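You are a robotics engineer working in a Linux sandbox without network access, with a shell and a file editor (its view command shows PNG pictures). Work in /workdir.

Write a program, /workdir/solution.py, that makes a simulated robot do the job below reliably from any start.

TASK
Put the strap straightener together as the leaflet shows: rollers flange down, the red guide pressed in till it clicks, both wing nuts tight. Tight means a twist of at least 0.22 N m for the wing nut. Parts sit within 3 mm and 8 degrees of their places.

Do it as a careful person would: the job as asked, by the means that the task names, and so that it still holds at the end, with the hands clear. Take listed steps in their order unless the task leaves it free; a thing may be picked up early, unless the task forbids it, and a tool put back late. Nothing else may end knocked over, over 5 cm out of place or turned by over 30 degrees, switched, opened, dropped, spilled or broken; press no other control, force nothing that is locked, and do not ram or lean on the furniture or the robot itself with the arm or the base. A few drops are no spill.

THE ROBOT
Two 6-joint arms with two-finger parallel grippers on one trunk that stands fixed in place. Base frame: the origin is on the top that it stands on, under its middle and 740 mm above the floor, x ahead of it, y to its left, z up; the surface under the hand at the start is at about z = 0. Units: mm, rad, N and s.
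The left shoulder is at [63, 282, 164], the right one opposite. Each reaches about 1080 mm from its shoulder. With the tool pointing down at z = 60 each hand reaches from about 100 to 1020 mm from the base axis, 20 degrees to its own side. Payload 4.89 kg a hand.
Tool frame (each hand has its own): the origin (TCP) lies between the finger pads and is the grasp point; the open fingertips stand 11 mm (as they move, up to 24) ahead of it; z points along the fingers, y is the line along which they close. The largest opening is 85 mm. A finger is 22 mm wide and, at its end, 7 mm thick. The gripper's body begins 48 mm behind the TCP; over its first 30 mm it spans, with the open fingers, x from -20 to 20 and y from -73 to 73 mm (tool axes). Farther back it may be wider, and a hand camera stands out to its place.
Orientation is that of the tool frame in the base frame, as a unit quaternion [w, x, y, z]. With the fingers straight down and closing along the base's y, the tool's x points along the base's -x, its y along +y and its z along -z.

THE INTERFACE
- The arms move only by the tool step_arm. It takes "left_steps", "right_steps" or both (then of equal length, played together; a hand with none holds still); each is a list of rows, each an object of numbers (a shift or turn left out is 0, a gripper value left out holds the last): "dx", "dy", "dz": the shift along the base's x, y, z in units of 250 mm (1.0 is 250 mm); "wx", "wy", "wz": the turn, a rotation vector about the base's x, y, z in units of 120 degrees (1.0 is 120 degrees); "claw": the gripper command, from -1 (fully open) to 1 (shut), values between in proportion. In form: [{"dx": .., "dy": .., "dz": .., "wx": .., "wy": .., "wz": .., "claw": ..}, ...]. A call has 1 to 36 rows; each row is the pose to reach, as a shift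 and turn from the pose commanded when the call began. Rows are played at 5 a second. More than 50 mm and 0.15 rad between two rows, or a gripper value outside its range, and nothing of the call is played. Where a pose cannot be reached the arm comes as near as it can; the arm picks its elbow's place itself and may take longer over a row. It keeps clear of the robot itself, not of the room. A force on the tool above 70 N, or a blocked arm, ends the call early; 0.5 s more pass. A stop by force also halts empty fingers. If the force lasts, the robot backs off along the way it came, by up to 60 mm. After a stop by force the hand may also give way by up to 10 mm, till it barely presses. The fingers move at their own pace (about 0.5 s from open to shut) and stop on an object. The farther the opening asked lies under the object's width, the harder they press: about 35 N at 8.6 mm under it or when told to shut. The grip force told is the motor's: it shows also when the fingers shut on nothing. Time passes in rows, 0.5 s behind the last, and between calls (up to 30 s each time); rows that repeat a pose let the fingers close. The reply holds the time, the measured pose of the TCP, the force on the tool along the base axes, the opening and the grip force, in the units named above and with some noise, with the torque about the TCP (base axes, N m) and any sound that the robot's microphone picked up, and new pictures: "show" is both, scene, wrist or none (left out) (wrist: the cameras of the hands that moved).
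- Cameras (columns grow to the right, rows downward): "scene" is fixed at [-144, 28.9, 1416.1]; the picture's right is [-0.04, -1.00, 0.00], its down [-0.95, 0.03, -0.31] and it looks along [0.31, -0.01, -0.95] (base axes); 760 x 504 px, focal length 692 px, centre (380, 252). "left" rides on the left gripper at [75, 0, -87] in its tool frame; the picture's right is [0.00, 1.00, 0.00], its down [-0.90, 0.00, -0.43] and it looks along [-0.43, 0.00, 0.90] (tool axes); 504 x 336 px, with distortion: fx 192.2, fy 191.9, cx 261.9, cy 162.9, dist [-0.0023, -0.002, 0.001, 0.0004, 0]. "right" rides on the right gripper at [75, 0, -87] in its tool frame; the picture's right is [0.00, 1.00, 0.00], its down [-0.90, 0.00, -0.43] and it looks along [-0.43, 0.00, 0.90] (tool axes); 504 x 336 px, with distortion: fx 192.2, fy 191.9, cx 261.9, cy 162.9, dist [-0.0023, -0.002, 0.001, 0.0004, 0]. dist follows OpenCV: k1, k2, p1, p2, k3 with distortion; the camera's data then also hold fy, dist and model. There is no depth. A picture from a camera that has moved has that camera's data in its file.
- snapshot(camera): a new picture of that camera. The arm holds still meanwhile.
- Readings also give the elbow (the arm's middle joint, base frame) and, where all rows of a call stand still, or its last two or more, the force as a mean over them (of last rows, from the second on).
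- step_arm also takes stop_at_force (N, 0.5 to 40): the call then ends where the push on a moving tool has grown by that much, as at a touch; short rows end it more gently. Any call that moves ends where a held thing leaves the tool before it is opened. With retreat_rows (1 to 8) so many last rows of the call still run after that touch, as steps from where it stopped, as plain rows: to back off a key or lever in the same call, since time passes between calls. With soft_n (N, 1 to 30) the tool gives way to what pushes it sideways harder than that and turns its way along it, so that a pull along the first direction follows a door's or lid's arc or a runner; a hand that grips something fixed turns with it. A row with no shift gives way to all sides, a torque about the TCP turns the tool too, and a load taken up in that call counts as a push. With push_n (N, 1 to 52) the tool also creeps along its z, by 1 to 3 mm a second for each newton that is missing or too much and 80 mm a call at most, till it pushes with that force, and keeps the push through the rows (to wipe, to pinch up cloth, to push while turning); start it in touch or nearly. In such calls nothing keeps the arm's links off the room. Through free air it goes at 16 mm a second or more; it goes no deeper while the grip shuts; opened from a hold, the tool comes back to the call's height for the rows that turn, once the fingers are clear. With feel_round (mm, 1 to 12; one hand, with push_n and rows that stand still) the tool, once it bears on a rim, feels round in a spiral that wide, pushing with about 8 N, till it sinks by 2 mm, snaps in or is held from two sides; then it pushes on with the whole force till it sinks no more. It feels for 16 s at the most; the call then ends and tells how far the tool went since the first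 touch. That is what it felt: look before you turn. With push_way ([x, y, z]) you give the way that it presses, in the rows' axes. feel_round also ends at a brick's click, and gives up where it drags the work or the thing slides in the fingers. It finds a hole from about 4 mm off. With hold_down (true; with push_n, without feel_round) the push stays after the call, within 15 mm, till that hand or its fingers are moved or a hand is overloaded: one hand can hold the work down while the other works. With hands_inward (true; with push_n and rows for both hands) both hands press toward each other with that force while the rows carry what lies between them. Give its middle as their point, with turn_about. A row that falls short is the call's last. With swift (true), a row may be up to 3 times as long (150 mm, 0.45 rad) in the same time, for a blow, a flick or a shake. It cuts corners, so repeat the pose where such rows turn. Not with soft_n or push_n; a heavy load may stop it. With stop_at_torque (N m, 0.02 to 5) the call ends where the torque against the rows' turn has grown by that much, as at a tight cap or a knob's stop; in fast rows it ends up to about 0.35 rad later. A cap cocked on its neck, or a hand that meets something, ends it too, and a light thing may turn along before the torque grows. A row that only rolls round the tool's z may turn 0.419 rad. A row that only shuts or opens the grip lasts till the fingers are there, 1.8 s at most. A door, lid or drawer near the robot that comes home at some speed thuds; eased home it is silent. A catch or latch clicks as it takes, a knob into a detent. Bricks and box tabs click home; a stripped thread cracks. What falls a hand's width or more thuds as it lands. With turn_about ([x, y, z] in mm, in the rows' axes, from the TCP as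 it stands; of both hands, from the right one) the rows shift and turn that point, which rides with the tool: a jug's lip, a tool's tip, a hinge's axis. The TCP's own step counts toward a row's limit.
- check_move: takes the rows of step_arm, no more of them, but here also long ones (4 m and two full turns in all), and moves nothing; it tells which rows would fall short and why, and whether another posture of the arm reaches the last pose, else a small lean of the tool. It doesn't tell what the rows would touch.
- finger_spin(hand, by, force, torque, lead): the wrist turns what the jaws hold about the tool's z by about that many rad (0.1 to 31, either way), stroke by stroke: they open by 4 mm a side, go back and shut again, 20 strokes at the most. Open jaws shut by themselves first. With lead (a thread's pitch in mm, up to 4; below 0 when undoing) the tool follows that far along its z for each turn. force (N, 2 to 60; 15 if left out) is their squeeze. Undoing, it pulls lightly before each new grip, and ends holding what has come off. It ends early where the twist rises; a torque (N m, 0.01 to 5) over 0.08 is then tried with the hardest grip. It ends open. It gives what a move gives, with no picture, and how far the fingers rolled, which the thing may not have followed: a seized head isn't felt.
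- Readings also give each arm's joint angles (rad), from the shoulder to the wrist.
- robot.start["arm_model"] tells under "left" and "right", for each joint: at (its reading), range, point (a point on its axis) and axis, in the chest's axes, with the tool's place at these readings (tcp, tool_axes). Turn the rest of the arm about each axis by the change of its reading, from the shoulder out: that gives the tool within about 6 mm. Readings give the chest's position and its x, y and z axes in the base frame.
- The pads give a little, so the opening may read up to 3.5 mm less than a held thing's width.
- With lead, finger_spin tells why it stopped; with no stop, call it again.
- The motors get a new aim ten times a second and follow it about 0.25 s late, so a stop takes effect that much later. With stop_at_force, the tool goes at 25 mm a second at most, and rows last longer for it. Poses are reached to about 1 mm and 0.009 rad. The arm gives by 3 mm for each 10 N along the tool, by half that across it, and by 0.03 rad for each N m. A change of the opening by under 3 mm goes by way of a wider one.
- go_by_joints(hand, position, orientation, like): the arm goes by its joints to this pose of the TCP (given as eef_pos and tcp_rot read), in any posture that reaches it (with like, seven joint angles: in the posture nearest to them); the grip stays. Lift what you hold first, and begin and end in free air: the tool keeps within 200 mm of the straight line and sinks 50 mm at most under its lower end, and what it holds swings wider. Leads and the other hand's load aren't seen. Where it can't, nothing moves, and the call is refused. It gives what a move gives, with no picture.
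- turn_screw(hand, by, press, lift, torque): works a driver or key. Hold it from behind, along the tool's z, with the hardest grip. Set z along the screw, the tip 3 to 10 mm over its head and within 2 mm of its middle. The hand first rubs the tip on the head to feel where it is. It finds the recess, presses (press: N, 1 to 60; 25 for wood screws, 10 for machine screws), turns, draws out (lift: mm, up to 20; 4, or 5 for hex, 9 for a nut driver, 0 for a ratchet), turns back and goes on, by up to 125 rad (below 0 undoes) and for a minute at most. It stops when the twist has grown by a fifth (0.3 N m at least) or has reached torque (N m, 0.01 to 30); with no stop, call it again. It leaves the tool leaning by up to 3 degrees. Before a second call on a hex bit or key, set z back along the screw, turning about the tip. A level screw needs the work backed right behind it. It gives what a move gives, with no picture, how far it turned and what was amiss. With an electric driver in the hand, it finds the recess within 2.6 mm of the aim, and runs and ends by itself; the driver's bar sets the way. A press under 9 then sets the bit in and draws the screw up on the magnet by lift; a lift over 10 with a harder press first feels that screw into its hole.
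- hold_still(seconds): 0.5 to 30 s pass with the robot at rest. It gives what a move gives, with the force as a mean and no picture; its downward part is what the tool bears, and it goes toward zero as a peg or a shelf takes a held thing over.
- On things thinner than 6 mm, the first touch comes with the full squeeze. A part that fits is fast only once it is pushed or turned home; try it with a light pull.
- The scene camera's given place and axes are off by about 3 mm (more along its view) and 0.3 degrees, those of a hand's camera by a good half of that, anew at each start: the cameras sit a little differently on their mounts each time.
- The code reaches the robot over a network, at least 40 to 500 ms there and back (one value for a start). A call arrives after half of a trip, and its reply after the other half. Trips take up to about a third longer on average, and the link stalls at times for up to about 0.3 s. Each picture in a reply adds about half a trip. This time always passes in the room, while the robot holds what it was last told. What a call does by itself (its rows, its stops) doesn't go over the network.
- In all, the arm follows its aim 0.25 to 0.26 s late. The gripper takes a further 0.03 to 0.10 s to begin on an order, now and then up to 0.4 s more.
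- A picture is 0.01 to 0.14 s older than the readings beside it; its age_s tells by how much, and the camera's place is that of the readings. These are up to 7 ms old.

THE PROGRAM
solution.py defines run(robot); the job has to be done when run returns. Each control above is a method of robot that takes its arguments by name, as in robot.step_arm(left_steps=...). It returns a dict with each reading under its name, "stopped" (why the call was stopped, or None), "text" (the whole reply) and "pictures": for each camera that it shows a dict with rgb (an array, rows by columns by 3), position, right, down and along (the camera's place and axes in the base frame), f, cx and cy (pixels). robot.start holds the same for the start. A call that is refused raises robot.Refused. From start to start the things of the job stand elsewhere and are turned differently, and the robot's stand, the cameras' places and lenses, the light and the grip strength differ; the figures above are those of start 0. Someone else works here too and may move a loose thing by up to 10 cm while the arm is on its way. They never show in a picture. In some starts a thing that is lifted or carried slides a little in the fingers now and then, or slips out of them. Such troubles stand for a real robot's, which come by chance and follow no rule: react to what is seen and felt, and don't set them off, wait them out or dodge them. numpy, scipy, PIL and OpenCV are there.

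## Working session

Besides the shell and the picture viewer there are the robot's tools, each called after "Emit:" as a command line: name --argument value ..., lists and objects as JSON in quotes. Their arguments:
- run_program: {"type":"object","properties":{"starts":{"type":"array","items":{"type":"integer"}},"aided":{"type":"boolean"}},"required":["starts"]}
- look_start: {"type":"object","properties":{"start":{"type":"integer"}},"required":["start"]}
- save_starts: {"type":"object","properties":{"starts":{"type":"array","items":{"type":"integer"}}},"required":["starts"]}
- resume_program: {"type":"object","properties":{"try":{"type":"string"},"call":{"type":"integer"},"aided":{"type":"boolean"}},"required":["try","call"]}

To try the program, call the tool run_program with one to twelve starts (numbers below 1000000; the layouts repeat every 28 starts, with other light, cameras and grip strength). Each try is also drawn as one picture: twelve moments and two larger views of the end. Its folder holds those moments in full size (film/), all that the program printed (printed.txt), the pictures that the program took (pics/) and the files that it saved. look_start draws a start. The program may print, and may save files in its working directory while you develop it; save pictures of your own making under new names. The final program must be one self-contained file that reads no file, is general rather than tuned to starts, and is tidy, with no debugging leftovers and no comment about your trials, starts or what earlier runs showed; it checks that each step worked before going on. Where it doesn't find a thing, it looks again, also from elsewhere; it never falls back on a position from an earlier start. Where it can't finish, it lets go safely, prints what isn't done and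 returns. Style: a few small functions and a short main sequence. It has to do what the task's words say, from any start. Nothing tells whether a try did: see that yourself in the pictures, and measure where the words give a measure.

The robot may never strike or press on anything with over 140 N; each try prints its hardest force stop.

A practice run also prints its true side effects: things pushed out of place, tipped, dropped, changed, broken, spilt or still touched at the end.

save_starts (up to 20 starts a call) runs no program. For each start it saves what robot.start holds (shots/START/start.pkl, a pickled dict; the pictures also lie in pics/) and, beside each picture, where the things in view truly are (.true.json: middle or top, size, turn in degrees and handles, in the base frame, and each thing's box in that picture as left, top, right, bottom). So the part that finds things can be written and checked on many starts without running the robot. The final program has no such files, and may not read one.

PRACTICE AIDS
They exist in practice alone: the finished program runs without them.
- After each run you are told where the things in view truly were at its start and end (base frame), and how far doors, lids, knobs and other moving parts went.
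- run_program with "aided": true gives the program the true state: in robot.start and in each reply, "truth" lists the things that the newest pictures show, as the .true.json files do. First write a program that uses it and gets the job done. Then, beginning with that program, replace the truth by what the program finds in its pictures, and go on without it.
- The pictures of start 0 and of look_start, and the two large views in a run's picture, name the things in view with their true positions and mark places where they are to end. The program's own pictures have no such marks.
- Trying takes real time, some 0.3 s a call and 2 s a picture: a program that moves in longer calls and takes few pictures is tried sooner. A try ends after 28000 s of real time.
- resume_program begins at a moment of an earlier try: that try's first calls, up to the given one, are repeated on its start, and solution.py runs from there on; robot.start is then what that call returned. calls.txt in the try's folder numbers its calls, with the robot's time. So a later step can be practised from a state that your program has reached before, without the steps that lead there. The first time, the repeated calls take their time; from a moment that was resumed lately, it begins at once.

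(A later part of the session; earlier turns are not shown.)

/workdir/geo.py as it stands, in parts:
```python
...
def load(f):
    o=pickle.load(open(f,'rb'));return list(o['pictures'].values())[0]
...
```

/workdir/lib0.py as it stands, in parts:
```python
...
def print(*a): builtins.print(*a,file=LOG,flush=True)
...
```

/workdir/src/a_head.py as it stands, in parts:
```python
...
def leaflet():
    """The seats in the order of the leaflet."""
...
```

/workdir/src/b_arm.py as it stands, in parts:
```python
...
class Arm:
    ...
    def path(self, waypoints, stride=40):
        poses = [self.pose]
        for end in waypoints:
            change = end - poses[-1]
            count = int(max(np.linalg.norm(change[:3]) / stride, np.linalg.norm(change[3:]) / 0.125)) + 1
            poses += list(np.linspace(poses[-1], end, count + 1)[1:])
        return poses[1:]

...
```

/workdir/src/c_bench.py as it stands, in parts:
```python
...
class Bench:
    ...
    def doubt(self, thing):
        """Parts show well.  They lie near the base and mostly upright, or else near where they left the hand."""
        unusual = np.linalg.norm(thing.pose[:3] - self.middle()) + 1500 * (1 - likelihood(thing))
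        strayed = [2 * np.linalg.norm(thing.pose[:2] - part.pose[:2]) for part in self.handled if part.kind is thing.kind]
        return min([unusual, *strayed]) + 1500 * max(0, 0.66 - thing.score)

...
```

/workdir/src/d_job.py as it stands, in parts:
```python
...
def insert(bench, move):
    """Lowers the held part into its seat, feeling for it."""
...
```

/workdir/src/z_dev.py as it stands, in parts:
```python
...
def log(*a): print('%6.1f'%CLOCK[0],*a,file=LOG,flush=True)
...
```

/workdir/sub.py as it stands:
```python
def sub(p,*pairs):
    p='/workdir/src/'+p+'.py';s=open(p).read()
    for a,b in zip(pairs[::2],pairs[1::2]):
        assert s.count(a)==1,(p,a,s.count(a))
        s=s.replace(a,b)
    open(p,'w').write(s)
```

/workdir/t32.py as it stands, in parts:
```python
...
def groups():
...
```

View /workdir/v/a.png

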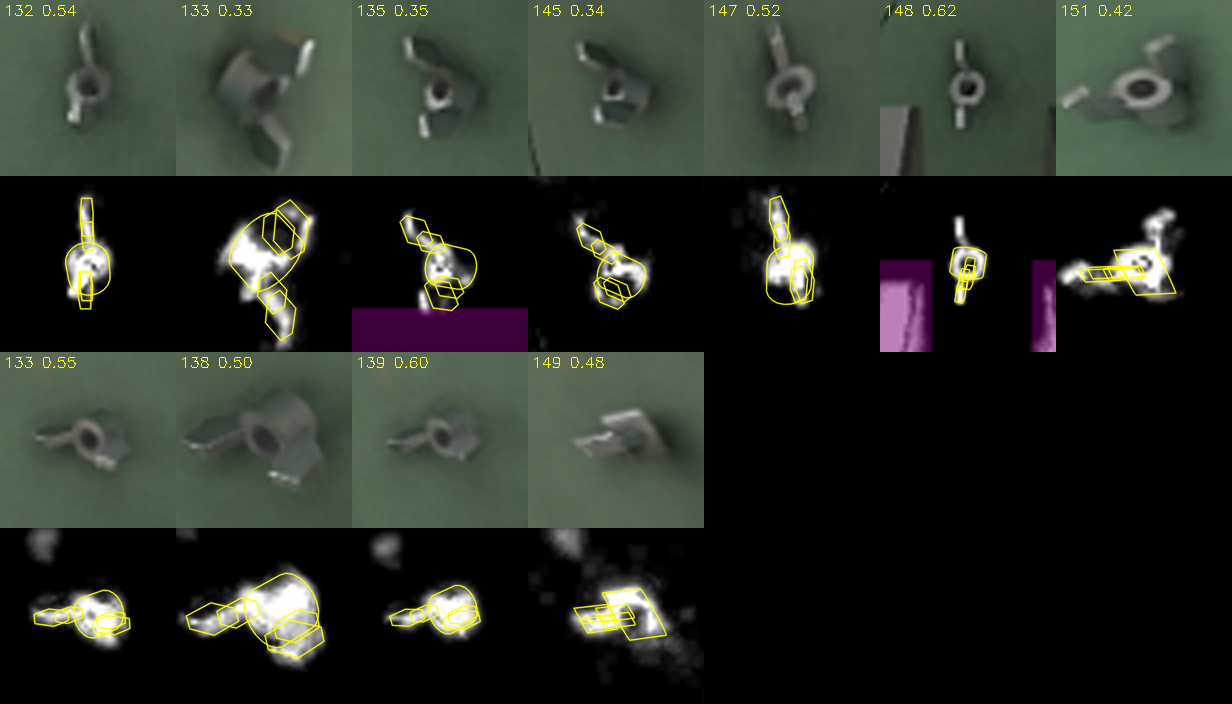

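```bash
cd /workdir && grep -n "DROPPED cover" runs/031_start{38,39,40,42,43,44,45,46,47}/log.txt | cut -c1-150; t=$(grep "DROPPED cover" runs/031_start40/log.txt | awk '{print $1}'); ./ev 031_start40 $t 99999 210 | grep -v THINGS | head -60
```

```text
runs/031_start38/log.txt:291:1171.5 TROUBLE  DROPPED cover 13 at [313.0, -29.3, 124.8, 92.8, 0.0] way
runs/031_start39/log.txt:275:1075.9 TROUBLE  DROPPED cover 13 at [324.1, -88.9, 125.7, 89.8, -4.4] lift
runs/031_start40/log.txt:283:1207.7 TROUBLE  DROPPED cover 13 at [350.9, -26.4, 124.1, 88.7, 0.2] way
runs/031_start42/log.txt:383:1727.4 TROUBLE  DROPPED cover 13 at [349.4, 49.6, 123.6, 88.5, 0.2] way
runs/031_start43/log.txt:301:1279.4 TROUBLE  DROPPED cover 13 at [393.2, 497.8, 125.6, 92.5, -3.2] lift
runs/031_start44/log.txt:274: 965.3 TROUBLE  DROPPED cover 13 at [385.4, -63.0, 125.6, 77.2, 25.4] lift
runs/031_start46/log.txt:284:1206.8 TROUBLE  DROPPED cover 13 at [366.0, 7.8, 125.2, 81.2, -3.6] lift
1207.7 TROUBLE  DROPPED cover 13 at [350.9, -26.4, 124.1, 88.7, 0.2] way
1233.2 ONBASE cov(275,-28,43 y-89 t0 s0) 0.00 [-1.9 10.7 43. ]
1233.2 SURVEY 1111111111111000 cpu 203
1233.2 PLAN cov(352,-28,17 y269 t0 s0) 0.81 left seat [352.0, -28.1, 28.0, 88.6, 0.0] [280.6, -29.6, 54.0, -268.8, 0.0] w 55 cost 79
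1264.6 PIC 121 choose/look [352.6, -26.5, 97.7, 88.4, 0.2]
1264.6 PLAN cov(352,-28,17 y268 t0 s0) 0.87 left seat [351.7, -27.9, 28.0, 88.5, 0.0] [280.6, -29.6, 54.0, -268.8, 0.0] w 55 cost 79
1276.2 PIC 122 pick_up/look [351.5, -28.5, 54.5, 88.4, 0.1] ('cover plate', [0.5, -0.5, -37.5], 0)
1282.3 l pick_up/go/step {'stop_at_force': 8} [352.2, -28.1, 34.3] w 69.5 F [0.8, -0.5, 1.8] stopped in row 6 (left hand): TOUCH
1282.3 TROUBLE pick_up/go stopped in row 6 (left hand): TOUCH
1310.1 ONBASE cov(328,-59,70 y89 t0 s0) 0.11 [30.1 62.8 70. ]
1310.1 SURVEY 1111111111111000 cpu 225
1310.1 PLAN cov(352,-28,17 y-91 t0 s0) 0.81 left seat [351.8, -28.1, 28.0, -91.3, 0.0] [280.5, -29.7, 54.0, -88.8, 0.0] w 55 cost 94
1342.3 PIC 128 choose/look [351.7, -26.9, 98.4, -91.4, 0.2]
1342.3 PLAN cov(352,-29,17 y-91 t0 s0) 0.83 left seat [352.4, -28.7, 28.0, -91.3, 0.0] [280.5, -29.7, 54.0, -88.8, 0.0] w 55 cost 95
1353.1 PIC 129 pick_up/look [352.4, -29.0, 53.7, -91.5, -0.2] ('cover plate', [-0.9, -0.4, -36.7], 0)
1358.8 l pick_up/go/step {'stop_at_force': 8} [351.4, -27.4, 34.4] w 69.7 F [0.4, -0.6, 1.6] stopped in row 5 (left hand): TOUCH
1358.8 TROUBLE pick_up/go stopped in row 5 (left hand): TOUCH
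1388.3 ONBASE cov(329,-13,70 y89 t0 s0) 0.12 [-15.6  65.2  69.9]
1388.3 SURVEY 1111111111111000 cpu 246
1388.3 PLAN cov(352,-28,17 y269 t0 s0) 0.80 left seat [351.8, -28.1, 28.0, 88.6, 0.0] [280.5, -29.7, 54.0, -268.8, 0.0] w 55 cost 94
1415.0 PIC 135 choose/look [352.7, -27.3, 98.8, 88.5, 0.2]
1415.0 PLAN cov(352,-28,17 y269 t0 s0) 0.86 left seat [351.7, -28.1, 28.0, 88.6, 0.0] [280.5, -29.7, 54.0, -268.8, 0.0] w 55 cost 94
1424.5 PIC 136 pick_up/look [351.6, -28.7, 54.9, 88.5, -0.2] ('cover plate', [0.8, -0.4, -37.9], 0)
1430.5 l pick_up/go/step {'stop_at_force': 8} [351.7, -27.7, 34.3] w 69.5 F [0.7, 0.1, 2.1] stopped in row 6 (left hand): TOUCH
1430.5 TROUBLE pick_up/go stopped in row 6 (left hand): TOUCH
1460.9 ONBASE cov(330,4,70 y89 t0 s0) 0.13 [-32.6  65.6  70. ]
1460.9 SURVEY 1111111111111000 cpu 270
1460.9 PLAN cov(352,-28,17 y-91 t0 s0) 0.80 left seat [352.0, -28.1, 28.0, -91.4, 0.0] [280.6, -29.7, 54.0, -88.8, 0.0] w 55 cost 109
1499.3 PIC 142 choose/look [352.6, -27.8, 97.6, -91.5, 0.2]
1499.3 PLAN cov(352,-29,17 y-91 t0 s0) 0.83 left seat [352.3, -28.8, 28.0, -91.5, 0.0] [280.6, -29.7, 54.0, -88.8, 0.0] w 55 cost 110
1508.2 PIC 143 pick_up/look [352.4, -28.9, 55.0, -91.3, -0.2] ('cover plate', [-0.8, -0.4, -38.0], 0)
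1514.1 l pick_up/go/step {'stop_at_force': 8} [352.4, -29.7, 34.3] w 69.3 F [0.8, 0.0, 2.0] stopped in row 6 (left hand): TOUCH
1514.1 TROUBLE pick_up/go stopped in row 6 (left hand): TOUCH
1544.2 ONBASE cov(329,-59,70 y89 t0 s0) 0.12 [30.  64.  69.6]
1544.2 SURVEY 1111111111111000 cpu 291
1576.1 PIC 149 choose/find/sweep/looks/look [468.7, 232.0, 399.8, -90.2, 0.4]
1597.4 PLAN cov(619,-146,17 y0 t0 s0) 0.59 left seat [619.1, -145.5, 28.0, -180.0, 0.0] [280.3, -29.8, 54.0, -268.8, 0.0] w 55 cost 113
1627.8 l choose/approach/travel/go/step {} [622.1, -147.3, 176.0] w 70.0 F [-2.1, 0.5, 4.4] stopped in row 17 (left hand): the force on the tool passed its limit at 70 N (the readings are from after the stop); 
1627.8 TROUBLE choose/approach/travel/go stopped in row 17 (left hand): the force on the tool passed its limit at 70 N (the readings are from after the stop)
1655.2 ONBASE cov(329,-57,70 y89 t0 s0) 0.14 [28.4 63.6 69.7]
1655.2 SURVEY 1111111111111000 cpu 323
1694.0 PIC 160 choose/find/sweep/looks/look [469.3, 232.0, 399.7, -89.7, 0.1]
1772.0 PLAN cov(352,-29,17 y-92 t0 s0) 0.76 left seat [351.7, -29.2, 28.0, 88.4, 0.0] [280.5, -29.8, 54.0, -268.8, 0.0] w 55 cost 111
1812.6 PIC 174 choose/look [352.6, -29.0, 98.3, 88.2, -0.2]
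1812.6 PLAN cov(352,-28,17 y-91 t0 s0) 0.86 left seat [351.9, -28.0, 28.0, 88.5, 0.0] [280.5, -29.8, 54.0, -268.8, 0.0] w 55 cost 109
1822.0 PIC 175 pick_up/look [351.1, -28.6, 55.1, 88.7, 0.3] ('cover plate', [0.4, -0.9, -38.1], 0)
1828.8 l pick_up/go/step {'stop_at_force': 8} [352.0, -27.1, 34.1] w 69.5 F [1.0, -1.4, 2.7] stopped in row 5 (left hand): TOUCH
1828.8 TROUBLE pick_up/go stopped in row 5 (left hand): TOUCH
1857.1 ONBASE cov(323,3,70 y93 t0 s0) 0.06 [-31.8  59.1  70.1]
1857.1 SURVEY 1111111111111000 cpu 384
1886.9 PIC 181 choose/find/sweep/looks/look [469.7, 233.5, 401.1, -90.2, 0.1]
2022.4 PIC 195 choose/find/sweep/looks/look [469.5, -267.1, 397.9, 90.3, -0.1]
2043.7 TROUBLE choose/plan no grasp is in reach
2091.1 ONBASE cov(276,-30,43 y-88 t0 s0) -0.00 [ 0.2 11.1 43. ]
2091.1 SURVEY 1111111111111000 cpu 444
2114.1 PIC 206 choose/find/sweep/looks/look [470.1, -268.3, 400.0, 89.8, 0.2]
2244.2 PIC 220 choose/find/sweep/looks/look [471.6, 231.4, 398.3, -90.1, 0.1]
2335.8 PLAN cov(352,-29,17 y-92 t0 s0) 0.76 left seat [351.8, -28.9, 28.0, -91.6, 0.0] [280.5, -29.6, 54.0, -88.8, 0.0] w 55 cost 126
2373.2 PIC 234 choose/look [352.0, -28.2, 99.7, -91.8, -0.2]
2373.2 PLAN cov(352,-28,17 y-91 t0 s0) 0.83 left seat [352.2, -28.3, 28.0, -91.5, 0.0] [280.5, -29.6, 54.0, -88.8, 0.0] w 55 cost 124
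```

```bash
cd /workdir && python3 - <<'EOF'
import pickle,numpy as np
for r in ('031_start40','031_start42','031_start38'):
    D=pickle.load(open(f'runs/{r}/data.pkl','rb'));last=None
    for i,d in enumerate(D):
        for x in d['truth'] or []:
            if x['name']=='cover plate' and (last is None or np.linalg.norm(np.array(x['centre'])-last)>2): print(r,i,d['tag'],x);last=np.array(x['centre'])
    names={}
    for d in D[:12]:
        for x in d['truth'] or []: names[x['name']]=x
    for n,x in names.items():
        if n not in ('axle','roller','brass spacer','wing nut','strap guide','cover plate') and np.linalg.norm(np.array(x['centre'][:2])-D[20]['base'][:2])<330: print('   ',x)
EOF
```

```text
031_start40 0 find_base/looks/look {'name': 'cover plate', 'centre': [378.0, -27.0, 17.0], 'size': [204.0, 55.0, 6.0], 'yaw': -92.0, 'tilt': 0, 'foot_top_z': [14.0, 20.0]}
031_start40 116 survey/looks/look {'name': 'cover plate', 'centre': [352.0, -28.0, 17.0], 'size': [204.0, 55.0, 6.0], 'yaw': -91.0, 'tilt': 0, 'foot_top_z': [14.0, 20.0]}
031_start40 304 survey/looks/look {'name': 'cover plate', 'centre': [343.0, -28.0, 14.0], 'size': [204.0, 55.0, 6.0], 'yaw': -89.0, 'tilt': 24, 'foot_top_z': [0.0, 29.0]}
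    {'name': 'straightener base', 'centre': [277.0, -17.0, 30.0], 'size': [255.0, 80.0, 60.0], 'yaw': -89.0, 'tilt': 0, 'foot_top_z': [0.0, 60.0]}
    {'name': 'plate rest', 'centre': [378.0, -27.0, 7.0], 'size': [152.0, 72.0, 14.0], 'yaw': -92.0, 'tilt': 0, 'foot_top_z': [0.0, 14.0]}
    {'name': 'axle holder', 'centre': [175.0, 206.0, 10.0], 'size': [160.0, 36.0, 20.0], 'yaw': -89.0, 'tilt': 0, 'foot_top_z': [0.0, 20.0]}
031_start42 0 find_base/looks/look {'name': 'cover plate', 'centre': [386.0, 65.0, 17.0], 'size': [204.0, 55.0, 6.0], 'yaw': -92.0, 'tilt': 0, 'foot_top_z': [14.0, 20.0]}
031_start42 164 survey/looks/look {'name': 'cover plate', 'centre': [342.0, 49.0, 13.0], 'size': [204.0, 55.0, 6.0], 'yaw': -91.0, 'tilt': 22, 'foot_top_z': [0.0, 27.0]}
    {'name': 'straightener base', 'centre': [262.0, 27.0, 30.0], 'size': [255.0, 80.0, 60.0], 'yaw': -91.0, 'tilt': 0, 'foot_top_z': [0.0, 60.0]}
    {'name': 'plate rest', 'centre': [385.0, 65.0, 7.0], 'size': [152.0, 72.0, 14.0], 'yaw': -92.0, 'tilt': 0, 'foot_top_z': [0.0, 14.0]}
    {'name': 'axle holder', 'centre': [98.0, 187.0, 10.0], 'size': [160.0, 36.0, 20.0], 'yaw': -85.0, 'tilt': 0, 'foot_top_z': [0.0, 20.0]}
    {'name': 'leaflet', 'centre': [549.0, 6.0, 133.0], 'size': [420.0, 193.0, 265.0], 'yaw': -91.0, 'tilt': 0, 'foot_top_z': [0.0, 265.0]}
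031_start38 0 find_base/looks/look {'name': 'cover plate', 'centre': [366.0, -19.0, 17.0], 'size': [204.0, 55.0, 6.0], 'yaw': -85.0, 'tilt': 0, 'foot_top_z': [14.0, 20.0]}
031_start38 121 survey/looks/look {'name': 'cover plate', 'centre': [336.0, -25.0, 19.0], 'size': [204.0, 55.0, 6.0], 'yaw': -99.0, 'tilt': 3, 'foot_top_z': [14.0, 24.0]}
031_start38 142 insert/look {'name': 'cover plate', 'centre': [263.0, -40.0, 103.0], 'size': [204.0, 55.0, 6.0], 'yaw': -91.0, 'tilt': 2, 'foot_top_z': [97.0, 109.0]}
031_start38 143 look {'name': 'cover plate', 'centre': [263.0, -41.0, 43.0], 'size': [204.0, 55.0, 6.0], 'yaw': -90.0, 'tilt': 2, 'foot_top_z': [39.0, 47.0]}
    {'name': 'straightener base', 'centre': [260.0, -28.0, 30.0], 'size': [255.0, 80.0, 60.0], 'yaw': -90.0, 'tilt': 0, 'foot_top_z': [0.0, 60.0]}
```

```bash
cd /workdir && ./ev 031_start42 1727 2500 210 | grep -v "THINGS\|ONBASE" | head -20; ./ev 031_start38 1171 1600 210 | grep -v "THINGS\|ONBASE" | head -32; python3 - <<'EOF'
import glob,json,numpy as np
for s in range(28):
    T={}
    for f in glob.glob(f'shots/{s}/pics/*.true.json')+glob.glob(f'shots/{s}/*.true.json'):
        j=json.load(open(f)); j=j if isinstance(j,list) else j.get('things',j.get('truth',[]))
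        for x in j: T[(x['name'],*np.round(x.get('centre',x.get('top',[0,0]))[:2]))]=x
    b=[x for x in T.values() if x['name']=='straightener base'];l=[x for x in T.values() if x['name']=='leaflet']
    P=[x for x in T.values() if x['name'] in ('axle','roller','brass spacer','wing nut','strap guide','cover plate')]
    if b and P: print(s,b[0]['centre'][:2],'leaf',l and (np.array(l[0]['centre'][:2])-b[0]['centre'][:2]).tolist(),'max dx',max(x['centre'][0] for x in P)-b[0]['centre'][0], 'cover',[(np.array(x['centre'][:2])-b[0]['centre'][:2]).tolist() for x in P if x['name']=='cover plate'])
EOF
```

```text
1727.4 TROUBLE  DROPPED cover 13 at [349.4, 49.6, 123.6, 88.5, 0.2] way
1751.8 SURVEY 1111111111111000 cpu 308
1751.8 PLAN cov(341,49,17 y269 t0 s0) 0.58 left seat [341.6, 53.0, 27.6, 88.8, -11.2] [265.2, 18.5, 53.6, -270.6, -11.2] w 55 cost 137
1779.4 PIC 169 choose/look [340.7, 66.8, 95.0, 88.5, -11.3]
1779.4 PLAN cov(343,49,3 y269 t0 s0) 0.58 left RELAY [343.1, 63.7, 20.5, 88.8, 0.0] [335.0, 297.1, 20.5, 360.0, 0.0] w 55.0 cost 189
1789.7 PIC 170 pick_up/look [344.1, 62.1, 48.2, 89.0, -0.2] ('cover plate', [-13.0, 1.9, -35.2], 22)
1795.6 l pick_up/go/step {'stop_at_force': 8} [343.8, 63.4, 30.1] w 62.9 F [0.6, 1.1, 1.7] stopped in row 4 (left hand): TOUCH
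1795.6 TROUBLE pick_up/go stopped in row 4 (left hand): TOUCH
1822.1 SURVEY 1111111111111000 cpu 330
1822.1 PLAN cov(342,49,17 y269 t0 s0) 0.54 left RELAY [341.5, 41.6, 37.2, -91.0, -22.5] [290.0, 289.5, 23.2, 270.0, -22.5] w 55.0 cost 173
1860.0 PIC 176 choose/look [341.3, 13.8, 101.5, -91.1, -22.7]
1860.0 TROUBLE plan no grasp is in reach
1893.1 SURVEY 1111111111111000 cpu 351
1925.1 PIC 182 choose/find/sweep/looks/look [470.0, 276.0, 400.6, -90.2, 0.4]
1945.5 PLAN cov(342,49,17 y-91 t0 s0) 0.71 left RELAY [342.0, 56.9, 37.2, 88.6, -22.5] [323.8, 333.7, 23.2, 420.0, -22.5] w 55.00000000000006 cost 179
1975.4 PIC 188 choose/look [341.2, 81.9, 103.0, 88.7, -22.5]
1975.4 TROUBLE plan no grasp is in reach
2009.2 SURVEY 1111111111111000 cpu 388
2009.2 TROUBLE choose/plan no grasp is in reach
2062.3 SURVEY 1111111111111000 cpu 400
1171.5 TROUBLE  DROPPED cover 13 at [313.0, -29.3, 124.8, 92.8, 0.0] way
1196.5 SURVEY 1111111111111000 cpu 235
1196.5 PLAN cov(337,-25,17 y261 t0 s0) 0.79 right RELAY [341.1, -2.8, 37.2, 80.7, -22.5] [308.7, 261.3, 23.2, 480.0, -22.5] w 55.0 cost 162
1234.7 PIC 126 choose/look [346.0, 22.8, 101.3, 80.6, -22.7]
1234.7 PLAN cov(337,-25,17 y261 t0 s0) 0.84 right seat [336.1, -33.0, 27.7, 80.5, 22.5] [263.4, -48.5, 53.7, -270.2, 22.5] w 55 cost 137
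1246.0 PIC 127 pick_up/look [334.4, -43.1, 53.6, 80.7, 22.8] ('cover plate', [3.3, 1.3, -38.9], 3)
1251.3 r pick_up/go/step {'stop_at_force': 8} [337.2, -33.4, 37.4] w 69.2 F [2.1, 0.5, 1.8] stopped in row 4 (right hand): TOUCH
1251.3 TROUBLE pick_up/go stopped in row 4 (right hand): TOUCH
1280.4 SURVEY 1111111111111000 cpu 256
1280.4 PLAN cov(337,-25,17 y-99 t0 s0) 0.77 right RELAY [341.1, -2.9, 37.2, 80.8, -22.5] [308.7, 261.5, 23.2, 480.0, -22.5] w 55.00000000000006 cost 154
1313.4 PIC 133 choose/look [344.9, 23.0, 101.7, 80.7, -22.6]
1313.4 PLAN cov(337,-25,17 y260 t0 s0) 0.83 right RELAY [340.8, -3.0, 37.2, 80.4, -22.5] [308.7, 261.5, 23.2, 480.0, -22.5] w 55.0 cost 154
1325.2 PIC 134 pick_up/look [343.6, 7.6, 61.3, 80.2, -22.6]
1341.2 r set_down/go/step {'stop_at_force': 3} [308.2, 262.9, 41.0] w 54.7 F [0.0, 0.1, -1.5] stopped in row 2 (right hand): TOUCH
1341.2 TROUBLE set_down/go stopped in row 2 (right hand): TOUCH
1350.0 r set_down/go/step {'stop_at_force': 3} [341.5, -2.7, 36.6] w 54.7 F [0.0, 1.0, 0.2] stopped in row 6 (right hand): TOUCH
1380.6 SURVEY 1111111111111000 cpu 282
1380.6 PLAN cov(339,-26,17 y260 t0 s0) 0.80 right seat [340.1, -18.1, 27.7, 79.8, -22.5] [263.5, -32.9, 53.7, -270.2, -22.5] w 55 cost 135
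1420.1 PIC 140 choose/look [344.2, 7.5, 94.1, 80.0, -22.4]
1420.1 PLAN cov(338,-25,21 y260 t0 s0) 0.81 right seat [339.2, -21.5, 40.2, 79.6, -11.2] [263.4, -36.7, 62.2, -270.2, -11.2] w 55 cost 18
1428.3 PIC 141 pick_up/look [341.2, -14.7, 65.4, 79.7, -11.3]
1441.0 PIC 142 insert/look [263.0, -36.2, 124.5, 89.6, -11.5] ('cover plate', [0.6, -0.0, -21.8], 2)
1458.7 r insert/press/step {'push_n': 10, 'feel_round': 4} [262.2, -37.6, 64.7] w 54.8 F [-0.1, 0.1, -0.8] stopped in row 4 (right hand): it sank and bears again, or is held from two sides;  the right tool went
1462.0 PIC 143 look [262.8, -37.4, 124.2, 89.7, -10.2]
1462.0 SHOWS cover 13 1 True
1488.4 SURVEY 1111111111111100 cpu 292
1488.4 PLAN win(143,-121,10 y68 t0 s0) 0.72 right seat [143.4, -120.7, 26.3, -21.8, 0.0] [280.0, 47.8, 80.3, -0.1, 0.0] w 15 cost 0
1504.1 PIC 149 choose/look [143.2, -120.5, 96.6, -21.6, 0.1]
1504.1 PLAN win(143,-121,10 y67 t0 s0) 0.78 right seat [143.3, -121.3, 26.3, -23.1, 0.0] [280.0, 47.8, 80.3, -0.1, 0.0] w 15 cost 0
1511.6 PIC 150 pick_up/look [143.4, -121.5, 53.3, -23.0, 0.1] ('wing nut', [-0.6, 0.3, -43.3], 0)
1525.4 r step {} [141.5, -100.5, 124.8] w 20.5 F [0.2, -0.2, -0.7]  heard: thud
1526.8 TROUBLE  DROPPED wing nut 14 at [143.2, -121.0, 124.8, -21.9, -4.0] lift
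0 [264.0, -31.0] leaf [317.0, -69.0] max dx 287.0 cover [[104.0, -16.0]]
1 [185.0, -58.0] leaf [] max dx 289.0 cover [[218.0, 28.0]]
2 [270.0, -37.0] leaf [316.0, 7.0] max dx 171.0 cover [[106.0, 38.0]]
3 [251.0, -34.0] leaf [] max dx 213.0 cover [[121.0, 5.0]]
4 [264.0, -20.0] leaf [331.0, -17.0] max dx 179.0 cover [[126.0, -30.0]]
5 [255.0, -3.0] leaf [374.0, 44.0] max dx 199.0 cover [[123.0, -33.0]]
6 [262.0, -38.0] leaf [] max dx 197.0 cover [[116.0, 1.0]]
7 [273.0, 17.0] leaf [333.0, -35.0] max dx 175.0 cover [[98.0, 5.0]]
8 [261.0, -48.0] leaf [] max dx 168.0 cover [[117.0, 30.0]]
9 [150.0, -27.0] leaf [] max dx 227.0 cover [[227.0, -33.0]]
10 [260.0, -28.0] leaf [342.0, -145.0] max dx 203.0 cover [[106.0, 9.0]]
11 [199.0, -84.0] leaf [354.0, 44.0] max dx 199.0 cover [[127.0, -6.0]]
12 [277.0, -17.0] leaf [344.0, 56.0] max dx 163.0 cover [[101.0, -10.0]]
13 [263.0, -65.0] leaf [] max dx 184.0 cover [[108.0, 101.0]]
14 [262.0, 28.0] leaf [287.0, -22.0] max dx 142.0 cover [[124.0, 37.0]]
15 [263.0, 585.0] leaf [] max dx 171.0 cover [[130.0, -92.0]]
16 [271.0, -100.0] leaf [338.0, -590.0] max dx 168.0 cover [[117.0, 41.0]]
17 [256.0, -16.0] leaf [319.0, -146.0] max dx 132.0 cover [[132.0, -34.0]]
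18 [248.0, 11.0] leaf [] max dx 137.0 cover []
19 [255.0, 51.0] leaf [] max dx 195.0 cover [[119.0, 36.0]]
20 [244.0, -19.0] leaf [] max dx 228.0 cover [[133.0, -39.0]]
21 [255.0, -35.0] leaf [354.0, 35.0] max dx 177.0 cover [[145.0, 56.0]]
22 [244.0, 37.0] leaf [] max dx 209.0 cover [[118.0, 27.0]]
23 [247.0, -27.0] leaf [] max dx 229.0 cover [[157.0, -4.0]]
24 [273.0, -48.0] leaf [345.0, 16.0] max dx 202.0 cover [[97.0, 6.0]]
25 [236.0, -18.0] leaf [359.0, -109.0] max dx 168.0 cover [[159.0, -43.0]]
26 [249.0, -32.0] leaf [] max dx 253.0 cover [[127.0, -6.0]]
27 [174.0, -4.0] leaf [441.0, -35.0] max dx 309.0 cover [[186.0, -4.0]]
```

```bash
cd /workdir && grep -h "PLAN" -H runs/02[5-9]*/log.txt runs/03*/log.txt | python3 -c "
import sys,re
seen=set()
for l in sys.stdin:
    m=re.search(r'runs/(\S+)/log.txt: *([\d.]+) PLAN (\w+)\((-?\d+),(-?\d+),(-?\d+) .*?\) ([\d.]+).*cost (\d+)',l)
    if m and int(m[4])>455:
        k=(m[1],m[3],int(m[4])//15,int(m[5])//15)
        if k not in seen: seen.add(k);print(*m.groups())
" | head -70; ls runs/031_start40; tail -5 runs/031_start40/printed.txt | cut -c1-200
```

```text
027_start10 306.7 whi 462 -7 10 0.78 4
028_start10 364.1 whi 462 -7 10 0.79 3
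028_start20 1415.0 whi 471 93 10 0.56 1
028_start24 590.9 whi 475 -123 10 0.73 2
028_start26 420.0 whi 502 196 10 0.80 0
028_start26 2961.0 win 537 313 8 0.43 152
028_start27 332.1 whi 457 -63 10 0.70 4
028_start27 647.5 spa 482 -214 11 0.72 2
029_start11 1082.7 cov 566 -224 17 0.74 113
029_start14 591.4 axl 506 408 28 0.53 54
029_start14 981.6 axl 510 418 28 0.50 25
029_start16 392.2 axl 500 374 28 0.63 70
029_start16 1380.4 axl 543 293 4 0.54 40
029_start21 839.0 axl 511 365 28 0.54 25
030_start28 592.2 axl 522 102 4 0.60 147
030_start28 1408.4 whi 552 157 10 0.77 6
030_start29 504.2 whi 474 241 10 0.79 0
030_start31 299.9 whi 464 59 10 0.71 2
030_start31 323.2 whi 465 58 10 0.73 2
030_start34 390.4 ora 459 -42 10 0.82 2
030_start35 544.8 whi 494 273 10 0.79 0
031_start38 400.9 whi 462 -8 10 0.78 9
031_start39 3176.0 win 478 269 24 0.54 22
031_start40 1597.4 cov 619 -146 17 0.59 113
031_start42 656.0 axl 484 361 23 0.62 5
031_start42 2219.3 cov 484 23 3 0.58 112
031_start42 3093.7 cov 519 -30 3 0.77 82
031_start43 1039.5 spa 468 194 11 0.65 13
031_start43 1076.5 spa 468 195 11 0.74 8
calls.txt
data.pkl
film
film.png
log.txt
pics
printed.txt
solution.py
the part is not to be seen
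the part is not to be seen
no grasp is in reach
no grasp is in reach
Not done: cover, wing nut, wing nut
```

```bash
cd /workdir && cat > /tmp/e3.py <<'EOF'
import sys;sys.path.insert(0,'/workdir')
from sub import sub
sub('c_bench','''        risk = 70 if self.doubt(part) < 500 else 250    # only a sure part is worth reaching into the unknown
''','''        # Only a sure part is worth reaching into the unknown.  Far back, it may be a picture on the leaflet.
        risk = 70 if self.doubt(part) < 500 and part.pose[0] < 450 else 250
''')
sub('d_job','slack=3, stop_at_force=8','slack=7, stop_at_force=8','slack=16, stop_at_force=3','slack=25, stop_at_force=3')
sub('t_drop','(rng.integers(5),*rng.choice(np.arange(5,10),1),rng.integers(10,12),rng.choice([12,13,13]),rng.integers(14,16))','(rng.integers(14),14,15)')
EOF
python3 /tmp/e3.py && ./mk z_dev t_drop
```

```text
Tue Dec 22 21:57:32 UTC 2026
```

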